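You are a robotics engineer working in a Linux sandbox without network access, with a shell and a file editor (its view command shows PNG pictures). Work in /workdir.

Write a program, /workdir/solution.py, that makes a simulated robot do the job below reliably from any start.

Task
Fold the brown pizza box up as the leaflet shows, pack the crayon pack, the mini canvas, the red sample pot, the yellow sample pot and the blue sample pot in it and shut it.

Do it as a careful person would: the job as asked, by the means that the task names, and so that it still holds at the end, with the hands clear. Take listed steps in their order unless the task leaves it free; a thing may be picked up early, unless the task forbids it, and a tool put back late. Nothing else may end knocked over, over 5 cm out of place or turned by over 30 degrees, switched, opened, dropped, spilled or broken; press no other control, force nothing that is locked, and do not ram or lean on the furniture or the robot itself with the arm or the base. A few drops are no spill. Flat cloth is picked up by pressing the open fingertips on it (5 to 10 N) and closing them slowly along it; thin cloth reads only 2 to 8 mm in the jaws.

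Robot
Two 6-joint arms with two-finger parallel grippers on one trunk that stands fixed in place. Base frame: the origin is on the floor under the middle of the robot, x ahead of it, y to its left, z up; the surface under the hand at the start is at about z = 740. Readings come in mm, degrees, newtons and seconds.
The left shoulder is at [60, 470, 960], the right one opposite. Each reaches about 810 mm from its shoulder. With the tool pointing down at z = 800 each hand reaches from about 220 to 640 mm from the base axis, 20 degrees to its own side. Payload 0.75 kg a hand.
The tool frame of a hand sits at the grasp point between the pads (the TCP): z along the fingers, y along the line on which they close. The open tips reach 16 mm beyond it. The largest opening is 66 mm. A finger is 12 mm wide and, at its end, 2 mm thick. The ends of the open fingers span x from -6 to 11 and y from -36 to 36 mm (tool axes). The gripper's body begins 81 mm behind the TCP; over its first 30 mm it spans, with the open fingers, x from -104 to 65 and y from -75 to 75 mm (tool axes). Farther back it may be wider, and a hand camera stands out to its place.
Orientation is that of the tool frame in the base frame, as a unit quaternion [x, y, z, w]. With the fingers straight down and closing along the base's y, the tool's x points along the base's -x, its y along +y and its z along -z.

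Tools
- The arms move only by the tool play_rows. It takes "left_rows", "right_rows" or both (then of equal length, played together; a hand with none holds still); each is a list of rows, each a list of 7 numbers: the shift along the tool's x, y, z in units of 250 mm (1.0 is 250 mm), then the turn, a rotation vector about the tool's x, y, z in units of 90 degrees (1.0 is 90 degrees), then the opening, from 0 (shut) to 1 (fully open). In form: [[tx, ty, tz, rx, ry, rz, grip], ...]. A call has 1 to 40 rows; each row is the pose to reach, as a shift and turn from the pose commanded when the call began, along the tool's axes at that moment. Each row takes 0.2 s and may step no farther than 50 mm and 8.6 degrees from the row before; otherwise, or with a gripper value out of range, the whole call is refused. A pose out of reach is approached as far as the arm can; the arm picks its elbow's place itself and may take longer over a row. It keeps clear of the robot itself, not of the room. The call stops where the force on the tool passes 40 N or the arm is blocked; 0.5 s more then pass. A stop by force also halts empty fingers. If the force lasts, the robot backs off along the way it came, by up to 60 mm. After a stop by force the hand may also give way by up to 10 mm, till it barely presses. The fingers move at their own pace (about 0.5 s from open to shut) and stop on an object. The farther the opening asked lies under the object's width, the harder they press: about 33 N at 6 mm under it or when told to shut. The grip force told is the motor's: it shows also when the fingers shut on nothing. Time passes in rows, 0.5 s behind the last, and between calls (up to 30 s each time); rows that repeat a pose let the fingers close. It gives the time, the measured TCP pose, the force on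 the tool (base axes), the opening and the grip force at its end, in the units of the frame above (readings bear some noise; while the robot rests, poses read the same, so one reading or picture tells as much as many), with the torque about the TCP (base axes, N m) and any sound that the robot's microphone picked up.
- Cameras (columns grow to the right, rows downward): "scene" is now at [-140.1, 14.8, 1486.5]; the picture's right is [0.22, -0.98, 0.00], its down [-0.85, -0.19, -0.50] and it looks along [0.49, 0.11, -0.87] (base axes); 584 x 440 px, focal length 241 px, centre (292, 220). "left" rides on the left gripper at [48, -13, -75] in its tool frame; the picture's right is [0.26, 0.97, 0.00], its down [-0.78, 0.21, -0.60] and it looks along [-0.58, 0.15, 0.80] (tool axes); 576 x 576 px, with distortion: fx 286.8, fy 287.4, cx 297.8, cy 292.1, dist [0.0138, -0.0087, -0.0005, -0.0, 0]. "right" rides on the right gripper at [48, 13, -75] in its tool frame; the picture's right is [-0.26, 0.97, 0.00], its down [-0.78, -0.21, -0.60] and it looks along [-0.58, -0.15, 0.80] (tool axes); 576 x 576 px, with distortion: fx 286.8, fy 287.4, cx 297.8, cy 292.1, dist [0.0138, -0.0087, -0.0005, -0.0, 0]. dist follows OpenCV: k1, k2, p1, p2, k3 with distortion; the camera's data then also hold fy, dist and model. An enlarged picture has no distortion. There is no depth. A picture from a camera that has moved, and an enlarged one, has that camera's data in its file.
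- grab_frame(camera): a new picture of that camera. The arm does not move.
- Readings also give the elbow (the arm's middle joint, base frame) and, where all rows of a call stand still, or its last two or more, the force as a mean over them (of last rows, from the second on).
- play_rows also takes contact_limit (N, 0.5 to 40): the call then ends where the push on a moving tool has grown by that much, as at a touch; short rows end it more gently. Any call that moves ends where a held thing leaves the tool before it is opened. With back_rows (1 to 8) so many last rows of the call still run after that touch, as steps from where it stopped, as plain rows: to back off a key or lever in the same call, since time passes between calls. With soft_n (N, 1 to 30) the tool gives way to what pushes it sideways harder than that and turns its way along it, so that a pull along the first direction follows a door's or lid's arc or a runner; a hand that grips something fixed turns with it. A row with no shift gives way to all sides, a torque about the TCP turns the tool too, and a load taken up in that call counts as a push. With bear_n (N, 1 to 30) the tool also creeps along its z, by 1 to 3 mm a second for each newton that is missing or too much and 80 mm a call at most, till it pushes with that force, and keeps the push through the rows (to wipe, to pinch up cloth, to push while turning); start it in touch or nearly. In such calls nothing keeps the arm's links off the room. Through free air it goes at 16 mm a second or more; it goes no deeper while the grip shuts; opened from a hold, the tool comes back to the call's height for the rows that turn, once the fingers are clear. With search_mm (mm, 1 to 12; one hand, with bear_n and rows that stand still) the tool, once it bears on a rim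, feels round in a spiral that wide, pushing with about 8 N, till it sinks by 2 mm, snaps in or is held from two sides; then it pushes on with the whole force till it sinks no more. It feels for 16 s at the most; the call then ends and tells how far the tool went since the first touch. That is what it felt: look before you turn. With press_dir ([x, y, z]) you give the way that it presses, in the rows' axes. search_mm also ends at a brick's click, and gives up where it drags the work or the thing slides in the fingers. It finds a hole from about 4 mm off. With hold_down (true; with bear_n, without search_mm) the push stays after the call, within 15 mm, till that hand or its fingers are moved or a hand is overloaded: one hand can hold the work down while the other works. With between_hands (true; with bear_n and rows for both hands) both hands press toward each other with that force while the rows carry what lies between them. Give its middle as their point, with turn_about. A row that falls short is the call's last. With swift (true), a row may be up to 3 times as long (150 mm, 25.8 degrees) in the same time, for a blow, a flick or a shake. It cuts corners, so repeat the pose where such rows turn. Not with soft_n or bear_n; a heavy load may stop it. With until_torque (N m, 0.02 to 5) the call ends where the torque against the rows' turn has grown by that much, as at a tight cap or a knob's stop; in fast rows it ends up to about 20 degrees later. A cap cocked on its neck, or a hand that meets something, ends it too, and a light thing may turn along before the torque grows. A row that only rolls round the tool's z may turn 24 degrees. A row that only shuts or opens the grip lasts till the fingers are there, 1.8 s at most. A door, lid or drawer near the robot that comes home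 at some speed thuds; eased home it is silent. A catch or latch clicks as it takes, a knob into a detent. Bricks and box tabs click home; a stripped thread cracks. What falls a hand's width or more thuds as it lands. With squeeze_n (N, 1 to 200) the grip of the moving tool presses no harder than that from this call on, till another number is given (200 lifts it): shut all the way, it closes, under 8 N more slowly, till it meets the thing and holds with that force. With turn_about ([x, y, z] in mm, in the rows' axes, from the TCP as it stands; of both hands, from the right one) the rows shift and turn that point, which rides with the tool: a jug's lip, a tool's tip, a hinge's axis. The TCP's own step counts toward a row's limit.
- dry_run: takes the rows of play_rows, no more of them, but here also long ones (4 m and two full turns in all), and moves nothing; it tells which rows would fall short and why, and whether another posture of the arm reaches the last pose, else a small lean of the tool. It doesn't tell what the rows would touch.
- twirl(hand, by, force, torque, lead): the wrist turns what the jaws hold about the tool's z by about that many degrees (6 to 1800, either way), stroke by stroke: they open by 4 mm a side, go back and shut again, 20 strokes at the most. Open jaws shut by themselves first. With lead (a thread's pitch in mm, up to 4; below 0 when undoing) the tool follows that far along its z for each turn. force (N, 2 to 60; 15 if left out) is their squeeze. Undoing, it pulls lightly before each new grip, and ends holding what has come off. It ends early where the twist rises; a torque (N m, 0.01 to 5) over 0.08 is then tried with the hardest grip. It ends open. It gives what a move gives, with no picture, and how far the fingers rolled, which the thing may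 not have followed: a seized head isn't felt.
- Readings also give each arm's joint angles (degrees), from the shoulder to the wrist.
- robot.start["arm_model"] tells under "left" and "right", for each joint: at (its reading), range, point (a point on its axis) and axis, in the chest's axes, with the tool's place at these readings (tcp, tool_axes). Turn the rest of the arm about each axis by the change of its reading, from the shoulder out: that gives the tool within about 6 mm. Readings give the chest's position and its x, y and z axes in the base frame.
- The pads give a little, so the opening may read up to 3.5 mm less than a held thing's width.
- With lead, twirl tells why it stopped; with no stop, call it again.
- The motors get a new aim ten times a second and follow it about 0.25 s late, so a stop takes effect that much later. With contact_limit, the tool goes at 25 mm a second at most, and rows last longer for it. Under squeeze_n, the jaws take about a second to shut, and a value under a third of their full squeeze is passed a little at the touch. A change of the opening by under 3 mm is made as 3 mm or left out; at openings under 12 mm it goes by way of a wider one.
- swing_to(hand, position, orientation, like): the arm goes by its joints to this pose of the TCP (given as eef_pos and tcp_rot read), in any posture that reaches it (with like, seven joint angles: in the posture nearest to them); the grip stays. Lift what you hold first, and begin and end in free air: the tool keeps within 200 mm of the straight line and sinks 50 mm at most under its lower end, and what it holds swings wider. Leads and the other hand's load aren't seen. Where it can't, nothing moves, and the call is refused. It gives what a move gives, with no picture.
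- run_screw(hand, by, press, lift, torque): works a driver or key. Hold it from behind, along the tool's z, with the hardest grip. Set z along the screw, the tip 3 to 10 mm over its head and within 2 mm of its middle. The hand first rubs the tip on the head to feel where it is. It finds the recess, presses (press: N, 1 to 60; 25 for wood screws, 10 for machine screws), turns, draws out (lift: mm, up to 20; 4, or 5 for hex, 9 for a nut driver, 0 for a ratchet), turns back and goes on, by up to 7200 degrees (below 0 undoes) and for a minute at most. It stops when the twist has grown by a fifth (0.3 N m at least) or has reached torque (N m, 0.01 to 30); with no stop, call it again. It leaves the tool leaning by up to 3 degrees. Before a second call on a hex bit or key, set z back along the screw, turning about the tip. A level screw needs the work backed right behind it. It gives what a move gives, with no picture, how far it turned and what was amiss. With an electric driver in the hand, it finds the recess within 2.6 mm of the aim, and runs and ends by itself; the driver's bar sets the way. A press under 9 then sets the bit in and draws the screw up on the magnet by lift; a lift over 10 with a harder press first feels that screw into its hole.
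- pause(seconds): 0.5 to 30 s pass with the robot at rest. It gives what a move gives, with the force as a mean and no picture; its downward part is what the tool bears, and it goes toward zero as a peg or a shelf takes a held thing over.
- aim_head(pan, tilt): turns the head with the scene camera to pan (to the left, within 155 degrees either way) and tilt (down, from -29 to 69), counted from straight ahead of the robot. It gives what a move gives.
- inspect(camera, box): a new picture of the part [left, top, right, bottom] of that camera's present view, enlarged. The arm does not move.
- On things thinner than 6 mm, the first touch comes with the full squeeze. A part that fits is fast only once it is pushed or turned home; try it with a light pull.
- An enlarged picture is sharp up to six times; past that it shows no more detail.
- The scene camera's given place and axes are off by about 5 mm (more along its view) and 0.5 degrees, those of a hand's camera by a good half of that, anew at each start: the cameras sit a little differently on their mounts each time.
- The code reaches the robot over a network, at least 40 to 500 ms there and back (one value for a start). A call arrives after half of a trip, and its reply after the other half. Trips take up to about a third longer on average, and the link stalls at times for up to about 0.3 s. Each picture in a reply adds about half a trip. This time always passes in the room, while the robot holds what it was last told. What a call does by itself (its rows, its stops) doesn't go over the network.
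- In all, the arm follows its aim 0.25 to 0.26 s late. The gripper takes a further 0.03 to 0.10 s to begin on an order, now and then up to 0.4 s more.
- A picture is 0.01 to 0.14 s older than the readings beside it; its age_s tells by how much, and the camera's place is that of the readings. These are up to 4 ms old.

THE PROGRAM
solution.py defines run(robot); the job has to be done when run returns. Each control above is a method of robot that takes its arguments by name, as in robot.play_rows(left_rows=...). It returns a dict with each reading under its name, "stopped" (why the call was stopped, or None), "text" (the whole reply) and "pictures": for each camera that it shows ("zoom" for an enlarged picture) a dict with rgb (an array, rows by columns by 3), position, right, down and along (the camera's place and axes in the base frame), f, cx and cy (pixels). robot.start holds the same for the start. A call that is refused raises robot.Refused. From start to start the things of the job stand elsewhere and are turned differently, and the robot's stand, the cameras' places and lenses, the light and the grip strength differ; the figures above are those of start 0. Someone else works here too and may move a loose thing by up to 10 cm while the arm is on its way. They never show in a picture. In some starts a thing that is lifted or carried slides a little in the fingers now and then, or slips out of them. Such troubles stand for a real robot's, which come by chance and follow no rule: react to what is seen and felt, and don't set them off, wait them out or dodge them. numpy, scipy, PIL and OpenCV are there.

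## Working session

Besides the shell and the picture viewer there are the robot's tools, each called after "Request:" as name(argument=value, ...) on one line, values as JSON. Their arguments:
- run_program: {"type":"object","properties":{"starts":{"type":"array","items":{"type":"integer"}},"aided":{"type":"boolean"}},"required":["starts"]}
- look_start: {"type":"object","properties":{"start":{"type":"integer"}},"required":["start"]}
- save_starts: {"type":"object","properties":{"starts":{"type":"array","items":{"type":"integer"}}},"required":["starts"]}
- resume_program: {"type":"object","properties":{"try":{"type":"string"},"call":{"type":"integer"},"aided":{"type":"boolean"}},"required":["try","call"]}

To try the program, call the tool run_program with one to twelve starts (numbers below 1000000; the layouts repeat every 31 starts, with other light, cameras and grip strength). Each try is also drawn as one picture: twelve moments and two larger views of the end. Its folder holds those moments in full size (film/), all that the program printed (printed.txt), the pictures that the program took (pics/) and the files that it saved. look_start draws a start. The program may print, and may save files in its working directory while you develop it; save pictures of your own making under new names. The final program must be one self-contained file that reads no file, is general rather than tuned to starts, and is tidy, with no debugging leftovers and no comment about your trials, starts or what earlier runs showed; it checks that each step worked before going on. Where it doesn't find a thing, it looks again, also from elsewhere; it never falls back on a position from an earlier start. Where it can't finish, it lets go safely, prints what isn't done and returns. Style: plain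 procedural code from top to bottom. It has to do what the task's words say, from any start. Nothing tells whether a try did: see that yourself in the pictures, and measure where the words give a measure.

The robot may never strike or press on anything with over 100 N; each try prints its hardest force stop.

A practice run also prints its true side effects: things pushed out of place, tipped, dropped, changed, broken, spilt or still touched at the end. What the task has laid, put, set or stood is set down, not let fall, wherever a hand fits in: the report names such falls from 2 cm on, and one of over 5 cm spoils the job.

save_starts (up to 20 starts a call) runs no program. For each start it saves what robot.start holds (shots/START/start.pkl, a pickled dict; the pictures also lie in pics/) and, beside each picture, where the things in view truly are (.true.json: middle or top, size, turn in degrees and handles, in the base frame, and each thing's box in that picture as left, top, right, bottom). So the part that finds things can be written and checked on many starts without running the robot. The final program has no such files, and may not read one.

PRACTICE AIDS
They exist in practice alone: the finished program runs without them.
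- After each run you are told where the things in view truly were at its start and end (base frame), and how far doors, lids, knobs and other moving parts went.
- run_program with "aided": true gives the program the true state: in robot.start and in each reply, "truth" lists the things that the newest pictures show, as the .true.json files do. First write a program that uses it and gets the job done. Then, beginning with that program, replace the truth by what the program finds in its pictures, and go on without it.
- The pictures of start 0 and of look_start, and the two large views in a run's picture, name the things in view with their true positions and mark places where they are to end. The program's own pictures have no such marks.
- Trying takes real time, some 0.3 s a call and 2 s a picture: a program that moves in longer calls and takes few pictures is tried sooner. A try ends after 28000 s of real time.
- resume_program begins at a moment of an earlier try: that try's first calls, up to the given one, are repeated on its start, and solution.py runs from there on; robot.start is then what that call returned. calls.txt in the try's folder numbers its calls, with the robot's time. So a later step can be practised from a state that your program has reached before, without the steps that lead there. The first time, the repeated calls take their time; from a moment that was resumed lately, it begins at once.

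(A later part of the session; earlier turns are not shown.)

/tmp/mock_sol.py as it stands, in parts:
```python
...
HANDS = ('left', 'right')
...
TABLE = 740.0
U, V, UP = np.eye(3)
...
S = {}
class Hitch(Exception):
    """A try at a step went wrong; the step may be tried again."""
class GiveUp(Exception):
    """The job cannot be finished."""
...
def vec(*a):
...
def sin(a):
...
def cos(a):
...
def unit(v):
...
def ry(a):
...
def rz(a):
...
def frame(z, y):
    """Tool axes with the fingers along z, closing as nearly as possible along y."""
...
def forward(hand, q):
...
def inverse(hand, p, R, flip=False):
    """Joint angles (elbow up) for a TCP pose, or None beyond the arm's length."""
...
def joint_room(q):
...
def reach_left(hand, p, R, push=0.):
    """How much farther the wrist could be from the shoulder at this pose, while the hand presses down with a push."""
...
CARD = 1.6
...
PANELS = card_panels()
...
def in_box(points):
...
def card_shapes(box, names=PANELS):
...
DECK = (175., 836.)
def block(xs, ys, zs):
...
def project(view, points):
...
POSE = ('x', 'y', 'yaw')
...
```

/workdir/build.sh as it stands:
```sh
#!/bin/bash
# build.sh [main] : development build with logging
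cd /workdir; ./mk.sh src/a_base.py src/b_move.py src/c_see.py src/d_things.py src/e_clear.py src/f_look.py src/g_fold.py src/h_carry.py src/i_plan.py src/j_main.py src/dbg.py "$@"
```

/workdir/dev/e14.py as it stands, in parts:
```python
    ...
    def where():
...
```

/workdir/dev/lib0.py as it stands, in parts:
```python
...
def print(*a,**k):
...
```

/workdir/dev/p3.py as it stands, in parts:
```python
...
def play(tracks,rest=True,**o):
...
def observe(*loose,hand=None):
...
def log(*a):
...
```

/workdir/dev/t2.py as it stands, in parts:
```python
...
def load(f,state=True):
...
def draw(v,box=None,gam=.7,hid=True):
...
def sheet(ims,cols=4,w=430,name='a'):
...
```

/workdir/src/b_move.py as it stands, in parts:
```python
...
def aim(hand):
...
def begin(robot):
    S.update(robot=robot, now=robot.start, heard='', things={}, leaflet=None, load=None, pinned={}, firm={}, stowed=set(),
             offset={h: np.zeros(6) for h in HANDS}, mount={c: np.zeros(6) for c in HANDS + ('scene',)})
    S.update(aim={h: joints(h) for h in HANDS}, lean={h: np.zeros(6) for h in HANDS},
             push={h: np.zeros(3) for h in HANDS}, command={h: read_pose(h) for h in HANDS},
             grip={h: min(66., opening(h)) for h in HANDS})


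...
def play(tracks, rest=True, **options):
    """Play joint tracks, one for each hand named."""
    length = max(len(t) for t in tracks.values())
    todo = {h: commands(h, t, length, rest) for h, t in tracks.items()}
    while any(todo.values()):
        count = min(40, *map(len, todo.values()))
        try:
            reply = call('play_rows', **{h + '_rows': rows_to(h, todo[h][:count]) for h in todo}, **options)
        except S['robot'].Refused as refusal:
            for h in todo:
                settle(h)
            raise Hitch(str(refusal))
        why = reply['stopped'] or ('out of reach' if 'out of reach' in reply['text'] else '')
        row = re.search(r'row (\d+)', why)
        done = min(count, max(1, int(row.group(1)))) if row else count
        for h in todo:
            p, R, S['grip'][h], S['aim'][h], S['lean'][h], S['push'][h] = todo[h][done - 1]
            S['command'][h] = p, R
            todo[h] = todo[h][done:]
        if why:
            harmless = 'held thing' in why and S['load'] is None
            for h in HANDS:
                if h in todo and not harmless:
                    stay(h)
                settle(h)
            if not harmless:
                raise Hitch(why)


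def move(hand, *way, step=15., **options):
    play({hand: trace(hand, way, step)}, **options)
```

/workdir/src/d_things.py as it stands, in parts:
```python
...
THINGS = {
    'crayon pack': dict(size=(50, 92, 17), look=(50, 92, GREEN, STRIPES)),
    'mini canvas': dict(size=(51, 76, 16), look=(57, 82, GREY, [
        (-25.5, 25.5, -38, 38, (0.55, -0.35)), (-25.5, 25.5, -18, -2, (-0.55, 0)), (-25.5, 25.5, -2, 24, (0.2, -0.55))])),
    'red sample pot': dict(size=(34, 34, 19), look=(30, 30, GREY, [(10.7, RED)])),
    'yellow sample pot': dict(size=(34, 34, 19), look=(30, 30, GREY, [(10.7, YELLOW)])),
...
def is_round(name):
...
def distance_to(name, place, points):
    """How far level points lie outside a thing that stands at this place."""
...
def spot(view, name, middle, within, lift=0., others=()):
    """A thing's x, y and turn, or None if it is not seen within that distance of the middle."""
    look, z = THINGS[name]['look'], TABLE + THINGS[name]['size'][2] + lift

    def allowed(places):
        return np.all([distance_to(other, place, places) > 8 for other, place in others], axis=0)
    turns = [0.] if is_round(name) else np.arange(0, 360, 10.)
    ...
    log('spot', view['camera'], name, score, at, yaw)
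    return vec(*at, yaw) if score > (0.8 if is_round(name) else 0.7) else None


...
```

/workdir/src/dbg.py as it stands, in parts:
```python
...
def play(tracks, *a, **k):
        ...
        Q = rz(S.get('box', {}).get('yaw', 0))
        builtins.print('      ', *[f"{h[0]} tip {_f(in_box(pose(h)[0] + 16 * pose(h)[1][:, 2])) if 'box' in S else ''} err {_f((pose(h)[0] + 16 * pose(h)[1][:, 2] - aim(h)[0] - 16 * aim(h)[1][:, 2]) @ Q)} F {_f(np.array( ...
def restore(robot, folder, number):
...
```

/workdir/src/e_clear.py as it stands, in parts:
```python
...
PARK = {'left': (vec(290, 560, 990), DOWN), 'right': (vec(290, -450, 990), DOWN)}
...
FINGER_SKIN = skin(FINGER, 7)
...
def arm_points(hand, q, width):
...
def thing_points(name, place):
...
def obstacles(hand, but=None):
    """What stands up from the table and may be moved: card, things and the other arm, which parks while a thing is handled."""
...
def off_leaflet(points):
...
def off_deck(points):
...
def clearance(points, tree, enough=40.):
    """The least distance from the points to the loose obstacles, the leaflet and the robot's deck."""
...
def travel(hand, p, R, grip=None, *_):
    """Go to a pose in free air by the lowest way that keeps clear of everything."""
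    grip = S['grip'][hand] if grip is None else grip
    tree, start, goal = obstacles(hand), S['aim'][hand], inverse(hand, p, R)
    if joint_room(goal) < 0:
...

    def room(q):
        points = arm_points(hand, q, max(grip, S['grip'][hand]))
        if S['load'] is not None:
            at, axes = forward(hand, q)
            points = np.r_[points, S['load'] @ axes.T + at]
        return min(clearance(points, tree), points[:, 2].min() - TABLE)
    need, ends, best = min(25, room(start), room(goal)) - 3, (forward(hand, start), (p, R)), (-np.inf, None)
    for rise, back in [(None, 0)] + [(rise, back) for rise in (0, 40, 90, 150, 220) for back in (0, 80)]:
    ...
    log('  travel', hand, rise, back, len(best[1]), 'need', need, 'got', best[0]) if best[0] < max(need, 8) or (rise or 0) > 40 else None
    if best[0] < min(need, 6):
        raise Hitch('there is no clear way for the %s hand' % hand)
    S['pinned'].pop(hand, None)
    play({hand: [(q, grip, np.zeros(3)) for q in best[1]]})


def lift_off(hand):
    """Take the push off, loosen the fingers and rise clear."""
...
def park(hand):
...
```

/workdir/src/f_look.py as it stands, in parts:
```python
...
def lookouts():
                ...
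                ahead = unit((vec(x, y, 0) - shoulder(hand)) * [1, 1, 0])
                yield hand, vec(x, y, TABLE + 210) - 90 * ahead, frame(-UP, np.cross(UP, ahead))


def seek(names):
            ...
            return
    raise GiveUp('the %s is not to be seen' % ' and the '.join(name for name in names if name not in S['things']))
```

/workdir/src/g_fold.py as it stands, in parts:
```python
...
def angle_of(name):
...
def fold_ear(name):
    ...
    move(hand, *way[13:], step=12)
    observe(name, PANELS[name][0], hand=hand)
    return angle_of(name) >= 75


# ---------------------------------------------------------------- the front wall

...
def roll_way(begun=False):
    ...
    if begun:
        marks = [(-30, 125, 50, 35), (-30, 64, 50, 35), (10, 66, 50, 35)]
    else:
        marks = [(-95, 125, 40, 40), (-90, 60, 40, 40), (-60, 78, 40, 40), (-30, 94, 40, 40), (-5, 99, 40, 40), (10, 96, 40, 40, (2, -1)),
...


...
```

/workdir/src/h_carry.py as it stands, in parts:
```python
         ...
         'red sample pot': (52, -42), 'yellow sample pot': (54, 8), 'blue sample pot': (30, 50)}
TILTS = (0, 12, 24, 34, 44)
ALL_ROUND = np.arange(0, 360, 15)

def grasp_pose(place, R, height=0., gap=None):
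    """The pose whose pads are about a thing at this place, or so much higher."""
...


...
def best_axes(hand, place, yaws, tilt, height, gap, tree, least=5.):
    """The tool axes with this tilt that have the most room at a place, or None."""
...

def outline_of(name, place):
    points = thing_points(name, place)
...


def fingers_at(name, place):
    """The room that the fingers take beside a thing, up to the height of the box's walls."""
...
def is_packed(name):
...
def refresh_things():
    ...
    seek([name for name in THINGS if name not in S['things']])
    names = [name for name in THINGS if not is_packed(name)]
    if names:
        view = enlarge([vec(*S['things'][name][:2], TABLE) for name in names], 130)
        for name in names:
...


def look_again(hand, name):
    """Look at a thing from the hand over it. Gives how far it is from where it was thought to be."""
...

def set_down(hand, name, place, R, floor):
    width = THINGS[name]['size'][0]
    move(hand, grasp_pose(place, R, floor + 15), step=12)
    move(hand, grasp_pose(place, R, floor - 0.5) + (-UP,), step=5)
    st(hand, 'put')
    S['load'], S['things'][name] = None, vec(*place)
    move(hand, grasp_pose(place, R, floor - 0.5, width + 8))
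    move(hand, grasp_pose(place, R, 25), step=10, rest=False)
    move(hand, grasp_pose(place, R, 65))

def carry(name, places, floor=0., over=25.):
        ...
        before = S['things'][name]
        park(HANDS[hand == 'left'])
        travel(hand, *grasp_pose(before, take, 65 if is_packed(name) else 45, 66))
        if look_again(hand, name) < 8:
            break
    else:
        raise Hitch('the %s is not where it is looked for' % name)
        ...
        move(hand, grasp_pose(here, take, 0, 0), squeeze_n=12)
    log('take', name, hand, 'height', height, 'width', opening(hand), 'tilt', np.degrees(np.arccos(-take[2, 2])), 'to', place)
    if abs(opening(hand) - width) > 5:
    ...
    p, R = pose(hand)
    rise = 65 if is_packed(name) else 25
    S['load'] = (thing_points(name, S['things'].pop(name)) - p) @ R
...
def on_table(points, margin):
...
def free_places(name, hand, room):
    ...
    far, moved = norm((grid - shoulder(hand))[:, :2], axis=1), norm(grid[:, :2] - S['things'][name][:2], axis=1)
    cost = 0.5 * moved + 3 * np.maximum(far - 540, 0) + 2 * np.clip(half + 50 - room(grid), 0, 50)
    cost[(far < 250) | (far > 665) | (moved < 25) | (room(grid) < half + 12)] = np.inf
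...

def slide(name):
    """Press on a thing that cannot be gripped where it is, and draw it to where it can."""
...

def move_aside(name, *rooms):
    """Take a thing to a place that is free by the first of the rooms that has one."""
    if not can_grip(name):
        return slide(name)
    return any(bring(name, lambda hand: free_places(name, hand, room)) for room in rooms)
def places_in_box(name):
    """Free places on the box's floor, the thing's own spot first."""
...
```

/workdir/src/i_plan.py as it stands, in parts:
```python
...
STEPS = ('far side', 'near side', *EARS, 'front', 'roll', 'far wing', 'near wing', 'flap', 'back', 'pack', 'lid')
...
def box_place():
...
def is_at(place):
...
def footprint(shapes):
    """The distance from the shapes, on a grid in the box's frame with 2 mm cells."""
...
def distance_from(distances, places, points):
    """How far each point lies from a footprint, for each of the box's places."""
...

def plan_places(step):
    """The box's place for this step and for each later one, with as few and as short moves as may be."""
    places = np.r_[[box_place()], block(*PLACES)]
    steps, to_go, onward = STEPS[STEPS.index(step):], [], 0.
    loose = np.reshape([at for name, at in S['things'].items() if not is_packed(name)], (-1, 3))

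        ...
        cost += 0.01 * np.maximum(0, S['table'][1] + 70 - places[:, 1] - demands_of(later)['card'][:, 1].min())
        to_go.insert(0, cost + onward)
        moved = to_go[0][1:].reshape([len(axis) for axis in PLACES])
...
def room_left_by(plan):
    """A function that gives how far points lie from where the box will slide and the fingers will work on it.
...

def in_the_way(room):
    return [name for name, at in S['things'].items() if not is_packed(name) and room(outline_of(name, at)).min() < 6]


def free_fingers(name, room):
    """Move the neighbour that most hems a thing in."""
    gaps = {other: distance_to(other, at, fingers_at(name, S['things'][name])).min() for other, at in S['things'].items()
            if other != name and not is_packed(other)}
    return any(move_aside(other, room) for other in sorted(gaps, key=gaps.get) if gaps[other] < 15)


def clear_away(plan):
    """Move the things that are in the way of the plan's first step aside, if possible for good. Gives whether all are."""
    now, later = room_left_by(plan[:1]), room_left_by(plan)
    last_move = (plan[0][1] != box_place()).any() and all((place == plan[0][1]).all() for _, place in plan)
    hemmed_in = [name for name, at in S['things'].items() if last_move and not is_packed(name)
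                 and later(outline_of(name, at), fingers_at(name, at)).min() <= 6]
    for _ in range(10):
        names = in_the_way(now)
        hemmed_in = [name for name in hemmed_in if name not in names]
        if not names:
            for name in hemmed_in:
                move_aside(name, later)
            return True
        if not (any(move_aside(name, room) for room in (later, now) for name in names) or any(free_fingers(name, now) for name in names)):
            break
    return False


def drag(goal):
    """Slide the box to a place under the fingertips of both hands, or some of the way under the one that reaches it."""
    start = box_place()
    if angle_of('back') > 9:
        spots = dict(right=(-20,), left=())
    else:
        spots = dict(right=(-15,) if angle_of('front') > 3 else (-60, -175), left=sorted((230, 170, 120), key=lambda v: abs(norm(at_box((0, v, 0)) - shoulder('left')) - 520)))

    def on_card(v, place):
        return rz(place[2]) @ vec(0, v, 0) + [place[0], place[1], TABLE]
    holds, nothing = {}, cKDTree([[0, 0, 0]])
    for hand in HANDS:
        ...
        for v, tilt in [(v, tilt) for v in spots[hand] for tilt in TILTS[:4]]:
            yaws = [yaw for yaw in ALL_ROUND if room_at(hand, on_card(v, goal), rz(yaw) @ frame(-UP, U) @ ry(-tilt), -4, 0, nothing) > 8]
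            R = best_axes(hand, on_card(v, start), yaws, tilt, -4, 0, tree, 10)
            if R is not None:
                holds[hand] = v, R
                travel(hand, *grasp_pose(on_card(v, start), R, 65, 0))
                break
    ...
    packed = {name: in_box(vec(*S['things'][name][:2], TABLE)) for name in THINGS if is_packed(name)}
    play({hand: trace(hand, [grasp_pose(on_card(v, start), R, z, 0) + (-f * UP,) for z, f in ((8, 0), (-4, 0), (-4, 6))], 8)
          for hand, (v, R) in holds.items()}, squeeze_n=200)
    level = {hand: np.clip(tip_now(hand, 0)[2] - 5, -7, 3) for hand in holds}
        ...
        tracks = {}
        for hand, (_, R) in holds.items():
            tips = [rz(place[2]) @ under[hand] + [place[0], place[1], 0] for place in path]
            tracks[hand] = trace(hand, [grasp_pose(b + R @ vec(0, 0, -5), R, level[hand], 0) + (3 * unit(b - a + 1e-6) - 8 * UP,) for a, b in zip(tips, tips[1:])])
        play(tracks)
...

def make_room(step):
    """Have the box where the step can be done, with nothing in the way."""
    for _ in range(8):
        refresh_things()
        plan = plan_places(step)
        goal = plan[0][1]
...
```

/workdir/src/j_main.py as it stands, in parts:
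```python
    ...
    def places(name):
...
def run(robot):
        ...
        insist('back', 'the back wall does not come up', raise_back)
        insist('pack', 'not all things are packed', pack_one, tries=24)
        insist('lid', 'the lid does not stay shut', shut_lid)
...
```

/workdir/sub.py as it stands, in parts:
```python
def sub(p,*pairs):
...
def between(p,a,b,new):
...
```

```bash
cd /workdir; cat dev/p3.py mock.sh sub.py
```

```text
import sys
ARGS=sys.argv[1:]
__name__='x'
exec(open('/workdir/dev/p4.py').read()); IMS=[]
import traceback
M=dict(rows=0,calls=0,pics=0)
def call(name,**a):
    M['calls']+=1
    if name=='pause': M['rows']+=5*a['seconds']
S['aim']={h:inverse(h,*PARK[h]) for h in HANDS}; S['grip']=dict(left=66,right=66)
def joints(h): return S['aim'][h]
def opening(h):
    if S['grip'][h]<1 and M.get('w'): return M['w']
    return S['grip'][h]
def play(tracks,rest=True,**o):
    M['calls']+=1; M['rows']+=max(len(t) for t in tracks.values())+2*rest
    for h,t in tracks.items():
        for q,g,f in t:
            pts=arm_points(h,q,g); d=min(off_deck(pts).min(),off_leaflet(pts).min()); r=reach_left(h,*forward(h,q))
            if d<-1 or r<-3 or joint_room(q)<3: M['bad'].setdefault((M['step'],h,sys._getframe(2).f_code.co_name),[]).append((d,r,joint_room(q)))
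        S['aim'][h],S['grip'][h],S['push'][h]=t[-1]
def settle(h): pass
def st(*a): pass
def hook(*a): pass
def get_ready(): pass
def refresh_things(): M['pics']+=1
def look_again(h,n): M['pics']+=1; M['w']=THINGS[n]['size'][0]; return 0
def observe(*loose,hand=None):
    M['pics']+=1+bool(hand); c=sys._getframe(1).f_code.co_name; b=S['box']; M['w']=0
    if c in('fold','fold_ear'): b[loose[0]]=60. if loose[0]=='flap' else 88.

    if c=='lift_by_edge': b[loose[0]]=15.
    if c=='raise_front': b['front']=45.
    if c=='roll_front': S['heard']='click'
    if c=='raise_back' and loose: b['back']=18. if len(loose)==1 else 28.
    return 0
_log=log
def log(*a):
    if a[0]=='STEP': M['step']=a[1]
    if a[0]=='HITCH' and 'tb' in ARGS: traceback.print_exc(); print(S['things'],S['box']); sys.exit()
    if a[0] in ('HITCH','GAVE UP','dragged','take','plan') and (V2 or a[0][0] in 'HG') or a[0]=='  travel' and V2: _log(*a)
    if a[0] in ('dragged','take','HITCH') and 'draw' in ARGS: IMS.append(topview(M.get('rooms',())))
    if a[0]=='dragged': M['drags']+=1
    if a[0]=='take': M['takes']+=1
V2='v' in ARGS
_ca=clear_away
def clear_away(plan): M['rooms']=room_left_by(plan),room_left_by(plan[:1]); return _ca(plan)
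_begin=begin
for k in [int(a) for a in ARGS if a.isdigit()] or range(31):
    begin=_begin; setup(k); begin=lambda r:None; M.update(rows=0,calls=0,pics=0,bad={},step='',drags=0,takes=0); t=time.time()
    S['table']=(min(S['table'][0],np.concatenate(card_shapes(S['box']))[:,0].min()),*S['table'][1:])
    try: run(S['robot'])
    except Exception: traceback.print_exc()
    print(k,'cpu',round(time.time()-t),'min',round((M['rows']*.2+M['calls']*.9+M['pics']*1.)/60,1),'drags',M['drags'],'takes',M['takes'],{kk:np.min(v,0).round() for kk,v in M['bad'].items()},flush=True)
if 'draw' in ARGS: sheet(IMS[:12],4,420)
#!/bin/bash
cd /workdir; ./build.sh; cp solution.py /tmp/mock_sol.py; export SOL=/tmp/mock_sol.py OMP_NUM_THREADS=1 OPENBLAS_NUM_THREADS=1
printf '%s\n' ${@:-$(seq 0 30)} | xargs -P2 -I{} sh -c 'python3 dev/p3.py {} 2>&1 | uniq -c | cut -c6-190 > /tmp/mock_{}.txt'
for k in ${@:-$(seq 0 30)}; do cat /tmp/mock_$k.txt; done
def sub(p,*pairs):
    p='/workdir/src/'+p; s=open(p).read()
    for a,b in zip(pairs[::2],pairs[1::2]):
        assert a in s,(p,a); s=s.replace(a,b)
    open(p,'w').write(s)
def between(p,a,b,new):
    p='/workdir/src/'+p; s=open(p).read(); i=s.index(a); j=s.index(b,i+1) if b else len(s)
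    open(p,'w').write(s[:i]+new+s[j:])
```

```bash
cd /workdir; cat dev/p4.py; python3 - <<'E'
import pickle,numpy as np
L=pickle.load(open('dev/layouts3.pkl','rb'))
print(type(L), (L[0] if not isinstance(L,dict) else list(L.items())[0]))
E
python3 dev/q5.py 085 | grep -iv "put" | head -20
```

```text
import sys
ARGS=sys.argv[1:]
__name__='x'
exec(open('/workdir/dev/p2.py').read())
def topview(rooms=(),sc=.5):
    im=np.full((int(720*sc),int(1300*sc),3),235,np.uint8)
    def px(p): p=np.asarray(p); return np.round(np.c_[(850-p[:,1])*sc,(860-p[:,0])*sc]).astype(np.int32)
    g=block(range(150,760,8),range(-420,850,8),(TABLE,))
    for room,c in zip(rooms,((255,200,200),(255,150,150))):
        for p in px(g[room(g)<6]): cv2.circle(im,tuple(int(a) for a in p),2,c,-1)
    for s in card_shapes(S['box']): cv2.polylines(im,[px(s)],True,(140,90,30))
    n,r,l=S['table']; cv2.polylines(im,[px([[860,l],[n,l],[n,r],[860,r]])],False,(0,0,0))
    lf=S['leaflet']; cv2.polylines(im,[px(np.array([[0,-210,0],[180,-210,0],[180,210,0],[0,210,0]])@rz(lf[2]).T+[*lf[:2],0])],True,(0,0,200))
    for n,p in S['things'].items(): cv2.fillConvexPoly(im,cv2.convexHull(px(outline_of(n,p))),{'c':(0,150,0),'m':(200,120,0),'r':(220,0,0),'y':(200,200,0),'b':(0,0,255)}[n[0]])
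    for h in HANDS: cv2.circle(im,tuple(int(a) for a in px([shoulder(h)])[0]),int(650*sc),(150,150,150))
    return im
<class 'dict'> (0, {'box': {'x': 403.0, 'y': 205.0, 'yaw': -4.0}, 'leaflet': array([598., 228.,  -3.]), 'table': (np.float64(224.0), np.float64(-236.0), np.float64(634.0)), 'things': {'crayon pack': array([ 420., -183.,  -54.]), 'mini canvas': array([263., -33., -91.]), 'red sample pot': array([569., -54.,   1.]), 'yellow sample pot': array([350., -59., -64.]), 'blue sample pot': array([ 321., -125.,  -11.])}})
```

```bash
cd /workdir; cat dev/p2.py | head -20; python3 - <<'E'
import pickle,numpy as np,glob
L=pickle.load(open('dev/layouts3.pkl','rb'))
P=np.array([p for l in L.values() for p in l['things'].values()])
d=np.hypot(P[:,0]-60,P[:,1]+470); r=np.hypot(P[:,0],P[:,1])
print(np.sort(d)[-12:].round(), np.sort(r)[-8:].round(), np.sort(r)[:8].round(), np.sort(P[:,0])[:12], np.sort(P[:,0])[-8:], np.sort(P[:,1])[-8:])
for dd in sorted(glob.glob('runs/08[456]*')):
    last={}; out=[]
    for f in sorted(glob.glob(dd+'/v*.pkl'))[20:]:
        s=pickle.load(open(f,'rb'))
        for k,v in (s['truth'] or {}).items():
            if 'box' in k or 'centre' not in v: continue
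            c=np.array(v['centre'][:2]); b=s['S'].get('things',{}).get(k)
            if k in last and np.linalg.norm(c-last[k])>25 and (b is None or np.linalg.norm(b[:2]-c)>22): out.append((f[-14:-4],k,last[k].tolist(),c.tolist()))
            last[k]=c
    print(dd[-7:],out)
E
```

```text
exec(open('/workdir/dev/t2.py').read())
L=pickle.load(open('/workdir/dev/layouts3.pkl','rb'))
def setup(k):
    st0,T=start_of(k); l=L[k]
    S['box']=dict(l['box']); S['table']=l['table']; S['things']={n:p.copy() for n,p in l['things'].items()}
    S['leaflet']=l['leaflet'].copy()
    for h in HANDS: S['aim'][h]=inverse(h,*PARK[h]); S['grip'][h]=66
if __name__=='__main__':
  setup(1)
  for s in STEPS:
    print(s,[round(margins(s,vec(*p)[None])[0]) for p in ((380,59,-8),(380,95,-8),(360,-27,-11))])
  for k in range(31):
    setup(k); t=time.time(); print(k,end=' '); plan=plan_places(STEPS[0]); b=in_the_way_of(plan)
    print('     ',round(time.time()-t,1),[n for n in THINGS if b(outline_of(n,S['things'][n]))])
[667. 671. 678. 679. 681. 683. 691. 694. 699. 700. 705. 845.] [689. 697. 699. 700. 701. 704. 705. 738.] [265. 275. 278. 282. 284. 291. 296. 299.] [221. 228. 254. 256. 257. 258. 262. 263. 263. 263. 264. 265.] [661. 664. 666. 667. 675. 677. 680. 687.] [-34. -33. -10.  -8.  37.  62. 128. 148.]
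_start0 [('0260_right', 'blue sample pot', [321.0, -197.0], [292.0, -144.0])]
start13 []
start22 []
_start4 []
_start8 []
_start9 []
start31 []
start33 [('0306_right', 'mini canvas', [263.0, -169.0], [307.0, -178.0])]
start36 [('0499_right', 'mini canvas', [288.0, -218.0], [221.0, -194.0])]
start39 []
start40 [('0246_right', 'mini canvas', [454.0, -162.0], [410.0, -190.0])]
start42 []
start53 []
start57 []
start65 []
start68 []
start72 []
start76 []
start77 [('v0472_zoom', 'crayon pack', [576.0, -143.0], [660.0, -115.0])]
start78 [('0496_right', 'yellow sample pot', [517.0, -330.0], [608.0, -351.0])]
start79 []
start87 []
start90 []
start91 []
```

```bash
cd /workdir; cp -r src old/src_086; python3 - <<'E'
exec(open('/workdir/sub.py').read())
sub('b_move.py',"""            harmless = 'held thing' in why and S['load'] is None
""","""            pins = [h for h in S['pinned'] if h not in todo and h + ' hand): the force' in why]
            for h in pins:
                S['push'][h] = 0.75 * S['push'][h]
            harmless = pins or 'held thing' in why and S['load'] is None
""",
"stowed=set(),\n","stowed=set(),\n             random=np.random.default_rng(0),\n")
sub('e_clear.py',"""    grip = S['grip'][hand] if grip is None else grip
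    tree, start""","""    if hand in S['pinned']:
        lift_off(hand)
    grip = S['grip'][hand] if grip is None else grip
    tree, start""",
"""        points = arm_points(hand, q, max(grip, S['grip'][hand]))
        if S['load'] is not None:
            at, axes = forward(hand, q)
            points""","""        at, axes = forward(hand, q)
        points = arm_points(hand, q, grip if norm(at - aim(hand)[0]) > 120 else max(grip, S['grip'][hand]))
        if S['load'] is not None:
            points""",
"best[0] < min(need, 6)","best[0] < min(need - 1, 5)",
"""    S['pinned'].pop(hand, None)
    play({hand""","""    play({hand""")
sub('d_things.py',"score > (0.8 if is_round(name) else 0.7)","score > (0.8 if is_round(name) and within > 20 else 0.7)")
sub('f_look.py',"""                yield hand, vec(x, y, TABLE + 210) - 90 * ahead, frame""","""                yield hand, vec(x, y, TABLE + 210) - S['random'].uniform(60, 130) * ahead, frame""",
"""    raise GiveUp('the %s is not to be seen' % ' and the '.join(name for name in names if name not in S['things']))
""","",
"""        park(HANDS[hand == 'left'])
        lift_off(hand)
        travel(hand, p, R, 66)""","""        park(HANDS[hand == 'left'])
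        lift_off(hand)
        travel(hand, p, R, 66)""")

between('h_carry.py',"def grasp_pose(","def outline_of(",'''def hold_of(yaw, tilt, along=0.):
    """A way to hold a thing: the tool's axes and, as a fourth column, the TCP's place from the middle of the thing's foot."""
    R = frame(-UP, U) @ ry(-tilt)
    return rz(yaw) @ np.c_[R, vec(0, along, 10) - R @ vec(3, 0, 11)]


def grasp_pose(place, hold, height=0., gap=None):
    """The pose whose pads are about a thing at this place, or so much higher."""
    return vec(place[0], place[1], TABLE + height) + hold[:, 3], hold[:, :3], gap


def headroom(place):
    """How far above a place the hand comes and goes."""
    return 65 if abs(in_box(vec(*place[:2], TABLE))).max() < 91 else 42


def room_at(hand, place, hold, height, gap, tree):
    """How clear the hand is there and above it; below zero where it cannot go."""
    least = 15.
    for rise in (0, 22, headroom(place)):
        p, R, _ = grasp_pose(place, hold, height + rise)
        q = inverse(hand, p, R)
        if reach_left(hand, p, R) < 0 or joint_room(q) < 8 or q[4] < 8:
            return -1.
        points = arm_points(hand, q, gap)
        least = min(least, clearance(points, tree, 15), off_deck(points).min() - 5, points[2 * len(FINGER_SKIN):, 2].min() - TABLE)
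    return least


def best_hold(hand, place, holds, height, gap, tree, least=5.):
    """The hold that has the most room at a place, or None."""
    best = -np.inf, None
    for hold in holds:
        room = room_at(hand, place, hold, height, gap, tree)
        if room >= least:
            merit = room - 0.03 * abs(inverse(hand, *grasp_pose(place, hold, height)[:2])[5])
            best = max(best, (merit, hold), key=lambda pair: pair[0])
    return best[1]


def styles_of(name, tilts=TILTS):
    """The tilts of the hand and its shifts along a thing, the plainest first."""
    end = THINGS[name]['size'][1] / 2 - 16
    return [(tilt, along) for along in ((0,) if is_round(name) else (0, -end, end)) for tilt in tilts]


def hold_on(hand, name, place, style, play_room, tree, least=5.):
    holds = [hold_of(yaw, *style) for yaw in (ALL_ROUND if is_round(name) else (place[2], place[2] + 180))]
    return best_hold(hand, place, holds, 0, THINGS[name]['size'][0] + play_room, tree, least)


def can_grip(name, place, tilts=TILTS):
    trees = {hand: obstacles(hand, name) for hand in HANDS[::-1]}
    return any(hold_on(hand, name, place, style, 13, trees[hand]) is not None for hand in trees for style in styles_of(name, tilts))


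def plan_carry(name, start, places):
    """The hand, its holds for taking and for setting down, and the first of the places that it can serve."""
    for styles in (styles_of(name)[:len(TILTS)], styles_of(name)[len(TILTS):]):
        for hand in HANDS[::-1] if styles else ():
            tree = obstacles(hand, name)
            takes = [(style, hold_on(hand, name, start, style, 13, tree)) for style in styles]
            takes = [(style, take) for style, take in takes if take is not None]
            for place in itertools.islice(places(hand), 40) if takes else ():
                for style, take in takes:
                    put = hold_on(hand, name, place, style, 8, tree, 3)
                    if put is not None:
                        return hand, take, put, place


''')
between('h_carry.py',"def slide(name)","def move_aside(",'''def push_plans(name):
    """Ways to push a thing with the shut fingers to where it can be gripped: the hand, its hold, and from where to where."""
    here, size = S['things'][name], THINGS[name]['size']
    for length, angle, hand in itertools.product((20, 40, 70), range(0, 360, 45 if is_round(name) else 90), HANDS[::-1]):
        way, others = rz(here[2] + angle) @ U, obstacles(hand, name)
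        goal = here + length * way
        if (on_table(outline_of(name, goal), 3) and can_grip(name, goal, TILTS[:4])
                and all(clearance(thing_points(name, at), others) > 4 for at in np.linspace(here, goal, 5)[1:])):
            for tilt in TILTS:
                start = here - (size[angle % 180 > 0] / 2 + 15 + tilt / 4) * way
                end = start + (length + 14) * way
                holds = [hold_of(yaw, tilt) for yaw in ALL_ROUND if room_at(hand, end, hold_of(yaw, tilt), 0, 0, others) > 5]
                hold = best_hold(hand, start, holds, 0, 0, obstacles(hand), 4)
                if hold is not None:
                    yield hand, hold, start, end


def push_out(name):
    """Push a thing that cannot be gripped where it is to where it can. Gives False if there is no way."""
    for hand in HANDS:
        park(hand)
    for hand, hold, start, end in push_plans(name):
        log('push', name, hand, S['things'][name], start, end)
        travel(hand, *grasp_pose(start, hold, headroom(start), 0))
        move(hand, grasp_pose(start, hold), step=8, squeeze_n=200)
        move(hand, grasp_pose(end, hold) + (2 * unit(end - start),), step=5)
        S['things'][name] = S['things'][name] + end - start - 14 * unit(end - start)
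        move(hand, grasp_pose(end - 10 * unit(end - start), hold, 5), grasp_pose(end, hold, headroom(end)), step=10)
        park(hand)
        refresh_things()
        return True
    return False


''')
sub('h_carry.py',"""    if not can_grip(name):
        return slide(name)""","""    if not can_grip(name, S['things'][name]):
        return push_out(name)""",
"""def set_down(hand, name, place, R, floor):
    width = THINGS[name]['size'][0]
    move(hand, grasp_pose(place, R, floor + 15), step=12)
    move(hand, grasp_pose(place, R, floor - 0.5) + (-UP,), step=5)""","""def set_down(hand, name, place, hold, floor):
    width = THINGS[name]['size'][0]
    move(hand, grasp_pose(place, hold, floor + 15), step=12)
    move(hand, grasp_pose(place, hold, floor - 0.5) + (-UP,), step=5)""",
"""    move(hand, grasp_pose(place, R, floor - 0.5, width + 8))
    move(hand, grasp_pose(place, R, 25), step=10, rest=False)
    move(hand, grasp_pose(place, R, 65))""","""    move(hand, grasp_pose(place, hold, floor - 0.5, width + 8))
    move(hand, grasp_pose(place, hold, 25), step=10, rest=False)
    move(hand, grasp_pose(place, hold, headroom(place)))""",
"grasp_pose(before, take, 65 if is_packed(name) else 45, 66))\n        if look_again(hand, name) < 8:\n            break\n",
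"grasp_pose(before, take, headroom(before), 66))\n        if look_again(hand, name) < 8:\n            break\n        if name not in S['things']:\n            return True\n",
"rise = 65 if is_packed(name) else 25","rise = max(25, 65 * is_packed(name))",
"""    names = [name for name in THINGS if not is_packed(name)]
    if names:
        view""","""    names = loose_things()
    if names:
        view""",
"""def refresh_things():""","""def loose_things():
    return [name for name in THINGS if name in S['things'] and not is_packed(name)]


def refresh_things():""",
"3 * np.maximum(far - 540, 0) +","3 * np.maximum(far - 540, 0) + 2 * np.maximum(280 - grid[:, 0], 0) +",
"'tilt', np.degrees(np.arccos(-take[2, 2]))","'tilt', np.degrees(np.arccos(-take[2, 2])), 'off', norm((take[:, 3] + take[:, :3] @ vec(3, 0, 11))[:2])")
sub('h_carry.py',"rise = max(25, 65 * is_packed(name))","rise = 65 if is_packed(name) else 25")

between('i_plan.py',"def in_the_way(","def drag(",'''def in_the_way(room):
    return [name for name in loose_things() if room(outline_of(name, S['things'][name])).min() < 6]


def free_fingers(name, room):
    """Move the neighbour that most hems a thing in."""
    fingers = fingers_at(name, S['things'][name])
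    gaps = {other: distance_to(other, S['things'][other], fingers).min() for other in loose_things() if other != name}
    return any(move_aside(other, room) for other in sorted(gaps, key=gaps.get) if gaps[other] < 15)


def give_way(name):
    """Slide the box away from a thing that it hems in."""
    box, shifts = S['box'], block(range(-60, 61, 20), range(-60, 61, 20), (0,))
    for shift in sorted(shifts, key=norm)[1:] if not can_grip(name, S['things'][name]) else ():
        place = box_place() + shift
        S['box'] = dict(box, **dict(zip(POSE, place)))
        card, base = np.concatenate(card_shapes(S['box'])), card_shapes(S['box'], ['base'])[0]
        helps = (off_leaflet(card).min() > 8 and on_table(base, -20) and base[:, 0].min() > DECK[0] + 10
                 and can_grip(name, S['things'][name], TILTS[:4]))
        S['box'] = box
        if helps and not set(in_the_way(lambda points: distance_from(card_footprint(), place[None], points))) - {name}:
            drag(place)
            return True
    return False


def card_footprint():
    return footprint([in_box(shape) for shape in card_shapes(S['box'])])


def dislodge(names, *rooms):
    """Move one of these things aside, or else what hems one in: a neighbour or the box."""
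    return (any(move_aside(name, room) for room in rooms for name in names)
            or any(free_fingers(name, rooms[-1]) for name in names) or any(give_way(name) for name in names))


def clear_away(plan):
    """Move the things that are in the way of the plan's first step aside, and before the box is first worked on or
    moved, those that will be in the way or hemmed in later. Gives whether the first step has room."""
    now, later = room_left_by(plan[:1]), room_left_by(plan)
    for _ in range(10):
        if not in_the_way(now) or not dislodge(in_the_way(now), later, now):
            break
    if plan[0][0] == STEPS[0] or not is_at(plan[0][1]):
        for name in THINGS:
            if name in loose_things() and later(outline_of(name, S['things'][name]), fingers_at(name, S['things'][name])).min() <= 6:
                move_aside(name, later)
    return not in_the_way(now)


''')
sub('i_plan.py',"""            yaws = [yaw for yaw in ALL_ROUND if room_at(hand, on_card(v, goal), rz(yaw) @ frame(-UP, U) @ ry(-tilt), -4, 0, nothing) > 8]
            R = best_axes(hand, on_card(v, start), yaws, tilt, -4, 0, tree, 10)
            if R is not None:
                holds[hand] = v, R
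                travel(hand, *grasp_pose(on_card(v, start), R, 65, 0))""","""            fit = [hold_of(yaw, tilt) for yaw in ALL_ROUND if room_at(hand, on_card(v, goal), hold_of(yaw, tilt), -4, 0, nothing) > 8]
            hold = best_hold(hand, on_card(v, start), fit, -4, 0, tree, 10)
            if hold is not None:
                holds[hand] = v, hold
                travel(hand, *grasp_pose(on_card(v, start), hold, 65, 0))""",
"""grasp_pose(on_card(v, start), R, z, 0) + (-f * UP,) for z, f in ((8, 0), (-4, 0), (-4, 6))], 8)
          for hand, (v, R) in holds""","""grasp_pose(on_card(v, start), hold, z, 0) + (-f * UP,) for z, f in ((8, 0), (-4, 0), (-4, 6))], 8)
          for hand, (v, hold) in holds""",
"for hand, (_, R) in holds.items()","for hand, (_, hold) in holds.items()",
"grasp_pose(b + R @ vec(0, 0, -5), R, level[hand], 0)","grasp_pose(b - 5 * hold[:, 2], hold, level[hand], 0)",
"""def plan_places(step):
    \"\"\"The box's place for this step and for each later one, with as few and as short moves as may be.\"\"\"""",
"""def plan_places(step, shunned=None):
    \"\"\"The box's place for this step (away from a shunned one) and for each later step, with as few and as short moves as may be.\"\"\"""",
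"loose = np.reshape([at for name, at in S['things'].items() if not is_packed(name)], (-1, 3))","loose = np.reshape([S['things'][name] for name in loose_things()], (-1, 3))",
"""        to_go.insert(0, cost + onward)""","""        if later == step and shunned is not None:
            cost += 4 * (abs((places - shunned) * [1, 1, 3]).max(1) < 18)
        to_go.insert(0, cost + onward)""",
"""def make_room(step):
    \"\"\"Have the box where the step can be done, with nothing in the way.\"\"\"""","""def make_room(step, shunned=None):
    \"\"\"Have the box where the step can be done, with nothing in the way.\"\"\"""",
"plan = plan_places(step)","plan = plan_places(step, shunned)")

between('j_main.py',"    names = [name for name in THINGS if not is_packed(name)]","def get_ready",'''    names = loose_things()
    if not (any(way(name, places(name), CARD, 66) for way in (carry, bring) for name in names)
            or dislodge(names, room_left_by([('lid', box_place())]))):
        left_out = [name for name in THINGS if not is_packed(name)]
        if left_out:
            raise Hitch('the %s cannot be %s' % (left_out[0], 'taken' if left_out[0] in names else 'found'))
        return True
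    return False


def let_go():
    """Lift the hands clear, the one that holds the box down last."""
    S['load'] = None
    for hand in sorted(HANDS, key=lambda hand: hand in S['pinned']):
        try:
            lift_off(hand)
        except Hitch:
            pass


def creases_of(step):
    return dict(roll=('front', 'inner', 'top'), back=('back', 'lid'), lid=('back', 'lid'), pack=()).get(step, (step,))


def insist(step, what, action, *args, tries=12):
    """Do a step till its action reports that it is done. Now and then a next try has the box lie elsewhere."""
    failed, trouble = 0, None
    for _ in range(tries):
        try:
            if trouble:
                observe(*creases_of(step))
            make_room(step, box_place() if failed % 4 == 3 and step != 'lid' else None)
            log('STEP', step)
            if action(*args):
                return
            failed, trouble = (failed + 1) * (step != 'pack'), None
        except Hitch as hitch:
            log('HITCH', step, hitch)
            failed, trouble = failed + 1, hitch
            let_go()
    raise GiveUp('%s (%s)' % (what, trouble) if trouble else what)


''')
sub('j_main.py',"pack_one, tries=24","pack_one, tries=30")
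sub('g_fold.py',"""    observe(name, PANELS[name][0], hand=hand)
    return""","""    observe(name, PANELS[name][0], hand=hand)
    if angle_of(name) < 75:
        park(hand)
        observe(name)
    return""",
"""        marks = [(-30, 125, 50, 35), (-30, 64, 50, 35), (10, 66, 50, 35)]
""","""        marks = [(-30, 135, 66, 40), (-30, 86, 66, 40), (10, 84, 66, 40), (46, 84, 66, 40), (21, 66, 38, 40), (12, 57, 24, 40, (0, -5)),
                 (11, 53, 22, 40, (0, -8)), (21, 53, 33, 40, (0, -5))]
""")
sub('dbg.py',"""for h in tracks], file=""","""for h in tracks], *[f"pin {norm(S['now'][h + '_ft_force']):.0f}" for h in S['pinned'] if h not in tracks], file=""")
E
grep -n "slide\|best_axes\|grasp_axes" src/*.py dev/p3.py; ./build.sh; cat > /tmp/a.py <<'E'
exec(open('/workdir/dev/t2.py').read())
for f,name in ((sorted(glob.glob('/workdir/runs/086_start77/v056*'))[0],'crayon pack'),(sorted(glob.glob('/workdir/runs/086_start91/v0575*'))[0],'mini canvas'),(sorted(glob.glob('/workdir/runs/086_start68/v0181*'))[0],'yellow sample pot'),(sorted(glob.glob('/workdir/runs/086_start65/v007*'))[-1],'crayon pack')):
    v=load(f); at=S['things'][name]; print(name,at,box_place()); t=time.time()
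    for h in HANDS: S['aim'][h]=inverse(h,*PARK[h])
    print(can_grip(name,at), plan_carry(name,at,lambda h:places_in_box(name)) is not None, time.time()-t)
    print(next(push_plans(name),None), time.time()-t)
S['things']={}; S['box'].update(x=350,y=300); S['leaflet']=vec(900,300,0)
for name in ('crayon pack','red sample pot'):
  for yaw in (0,20,45,90):
    print(name,yaw,max(d for d in range(560,800,5) if can_grip(name,vec(60+d*cos(25),-470+d*sin(25),115+yaw))))
E
python3 /tmp/a.py
```

```text
src/i_plan.py:129:    """A function that gives how far points lie from where the box will slide and the fingers will work on it.
src/i_plan.py:220:        raise Hitch('neither hand can slide the box')
crayon pack [ 670.1 -109.2  123.2] [387.9 -47.8  -0.3]
True False 0.20040011405944824
None 0.9858858585357666
mini canvas [ 223.6 -216.5   13.2] [356.4 -39.2  -8.1]
False False 0.2426459789276123
None 1.691601276397705
yellow sample pot [480.6 -60.4   0. ] [382.3  97.2  -8.5]
False False 0.43340468406677246
('right', array([[-0.4, -0.9,  0.3, -2.7],
       [-0.6,  0.5,  0.6, -4.7],
       [-0.7,  0. , -0.7, 20. ]]), array([437.6, -60.4,   0. ]), array([491.6, -60.4,   0. ])) 2.5487914085388184
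crayon pack [ 401.  -128.   267.5] [375.6 174.4  10.4]
True False 0.1578986644744873
('right', array([[-0., -1.,  0.,  0.],
       [-1.,  0.,  0.,  3.],
       [ 0.,  0., -1., 21.]]), array([ 340.1, -125.3,  267.5]), array([ 374.1, -126.8,  267.5])) 0.3739631175994873
crayon pack 0 730
crayon pack 20 715
crayon pack 45 665
crayon pack 90 580
red sample pot 0 695
red sample pot 20 695
red sample pot 45 695
red sample pot 90 695
```

```bash
cd /workdir; python3 - <<'E'
exec(open('/workdir/sub.py').read())
sub('h_carry.py',"joint_room(q) < 8 or q[4] < 8","joint_room(q) < 4 or q[4] < 8",
"""                holds = [hold_of(yaw, tilt) for yaw in ALL_ROUND if room_at(hand, end, hold_of(yaw, tilt), 0, 0, others) > 5]
""","""                holds = [hold_of(yaw, tilt) for yaw in ALL_ROUND]
                holds = [hold for hold in holds if all(room_at(hand, at, hold, 0, 0, others) > 4 for at in np.linspace(end, start, 6)[:-1])]
""","TILTS = (0, 12, 24, 34, 44)","TILTS = (0, 12, 24, 34, 42, 48)")
E
./build.sh; python3 /tmp/a.py; cat > /tmp/b.py <<'E'
exec(open('/workdir/dev/t2.py').read())
v=load(sorted(glob.glob('/workdir/runs/086_start91/v0575*'))[0]); name='mini canvas'; here=S['things'][name]
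for h in HANDS: S['aim'][h]=inverse(h,*PARK[h])
way=rz(here[2])@U
for L in (20,40,70): print(L,on_table(outline_of(name,here+L*way),3),can_grip(name,here+L*way,TILTS[:4]),clearance(thing_points(name,here+L*way),obstacles('right',name)))
for tilt in TILTS:
    start=here-(25.5+15+tilt/4)*way
    print(tilt,[round(room_at('right',start,hold_of(y,tilt),0,0,obstacles('right'))) for y in ALL_ROUND])
    print(tilt,[round(room_at('right',start,hold_of(y,tilt),0,0,obstacles('right',name))) for y in ALL_ROUND])
E
python3 /tmp/b.py
```

```text
crayon pack [ 670.1 -109.2  123.2] [387.9 -47.8  -0.3]
True True 0.12418580055236816
('right', array([[-0.6, -0.5,  0.6, -5.3],
       [-0.3,  0.9,  0.4, -3.1],
       [-0.7,  0. , -0.7, 19.6]]), array([ 698.6, -152.7,  123.2]), array([ 680. , -124.3,  123.2])) 0.30264735221862793
mini canvas [ 223.6 -216.5   13.2] [356.4 -39.2  -8.1]
False False 0.34055328369140625
None 2.6295957565307617
yellow sample pot [480.6 -60.4   0. ] [382.3  97.2  -8.5]
True False 0.5943875312805176
('right', array([[ 0.7, -0.7, -0.1, -0.5],
       [-0.7, -0.7,  0.1,  0.5],
       [-0.2,  0. , -1. , 21.4]]), array([455.9, -85.2,   0. ]), array([479.9, -61.1,   0. ])) 1.2401065826416016
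crayon pack [ 401.  -128.   267.5] [375.6 174.4  10.4]
True False 0.22239995002746582
('right', array([[-0., -1.,  0.,  0.],
       [-1.,  0.,  0.,  3.],
       [ 0.,  0., -1., 21.]]), array([ 340.1, -125.3,  267.5]), array([ 374.1, -126.8,  267.5])) 0.7327613830566406
crayon pack 0 750
crayon pack 20 735
crayon pack 45 680
crayon pack 90 590
red sample pot 0 720
red sample pot 20 720
red sample pot 45 720
red sample pot 90 720
20 True False 34.609204942820554
40 True True 40.0
70 True True 28.645065576053963
0 [-23, -28, -33, -34, -34, -31, -25, -31, -34, -34, -33, -28, -23, -29, -33, -34, -34, -31, -26, -31, -34, -34, -1, -29]
0 [-23, -28, -33, -34, -34, -31, -25, -31, -34, -34, -33, -28, -23, -29, -33, -34, -34, -31, -26, -31, -34, -34, -1, -29]
12 [-27, -35, -41, -43, -44, -42, -39, -42, -44, -43, -41, -35, -27, -28, -29, -29, -27, -22, -16, -22, -27, -29, -1, -1]
12 [-27, -35, -41, -43, -44, -42, -39, -42, -44, -43, -41, -35, -27, -28, -29, -29, -27, -22, -16, -22, -27, -29, -1, -1]
24 [-30, -44, -49, -53, -53, -53, -51, -53, -53, -53, -1, -1, -30, -27, -26, -23, -18, -12, -10, -12, -18, -23, -1, -1]
24 [-30, -44, -49, -53, -53, -53, -51, -53, -53, -53, -1, -1, -30, -27, -26, -23, -18, -12, -10, -12, -18, -23, -1, -1]
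34 [-35, -56, -61, -61, -62, -62, -61, -62, -62, -1, -1, -1, -1, -35, -35, -17, -13, -13, -13, -13, -13, -1, -1, -1]
34 [-35, -56, -61, -61, -62, -62, -61, -62, -62, -1, -1, -1, -1, -35, -35, -17, -13, -13, -13, -13, -13, -1, -1, -1]
42 [-45, -59, -74, -74, -74, -74, -74, -1, -1, -1, -1, -1, -1, -1, -36, -15, -15, -15, -15, -15, -15, -1, -1, -1]
42 [-45, -59, -74, -74, -74, -74, -74, -1, -1, -1, -1, -1, -1, -1, -36, -15, -15, -15, -15, -15, -15, -1, -1, -1]
48 [-1, -66, -82, -85, -85, -85, -85, -1, -1, -1, -1, -1, -1, -1, -1, -18, -16, -16, -16, -16, -16, -1, -1, -1]
48 [-1, -66, -82, -85, -85, -85, -85, -1, -1, -1, -1, -1, -1, -1, -1, -18, -16, -16, -16, -16, -16, -1, -1, -1]
```

```bash
cd /workdir; cat > /tmp/b.py <<'E'
exec(open('/workdir/dev/t2.py').read())
c=[]
for f in glob.glob('/workdir/runs/086_start[79]*/v*_right.pkl')+glob.glob('/workdir/runs/086_start[79]*/v*_left.pkl'):
    p=pickle.load(open(f,'rb'))['pic']; 
    c.append((p['along'][0]+(p['position'][2]-850)/200+(p['position'][0]-300)/900,f,p['position']))
c.sort(); ims=[]
for s,f,pos in c[:40:7]:
    v=load(f); im=draw(v,None,gam=.45,hid=False); print(f[-30:],np.round(pos))
    for z,col in ((836,(255,0,0)),(806,(0,255,0)),(776,(0,100,255)),(740,(255,255,0))):
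        P=np.array([[175,y,z] for y in range(-700,700,25)],float); P=P[(P-v['t'])@v['R'][:,2]>10]
        for q in project(v,P): cv2.circle(im,(int(q[0]),int(q[1])),2,col,-1)
    ims.append(im)
sheet(ims,3,500)
E
python3 /tmp/b.py
```

```text
ns/086_start91/v0603_right.pkl [ 271. -231.  882.]
ns/086_start91/v0662_right.pkl [ 293. -242.  882.]
ns/086_start77/v0027_right.pkl [378.  35. 906.]
uns/086_start78/v0079_left.pkl [431.   9. 912.]
ns/086_start78/v0029_right.pkl [ 512. -121.  949.]
uns/086_start76/v0376_left.pkl [277. 150. 912.]
```

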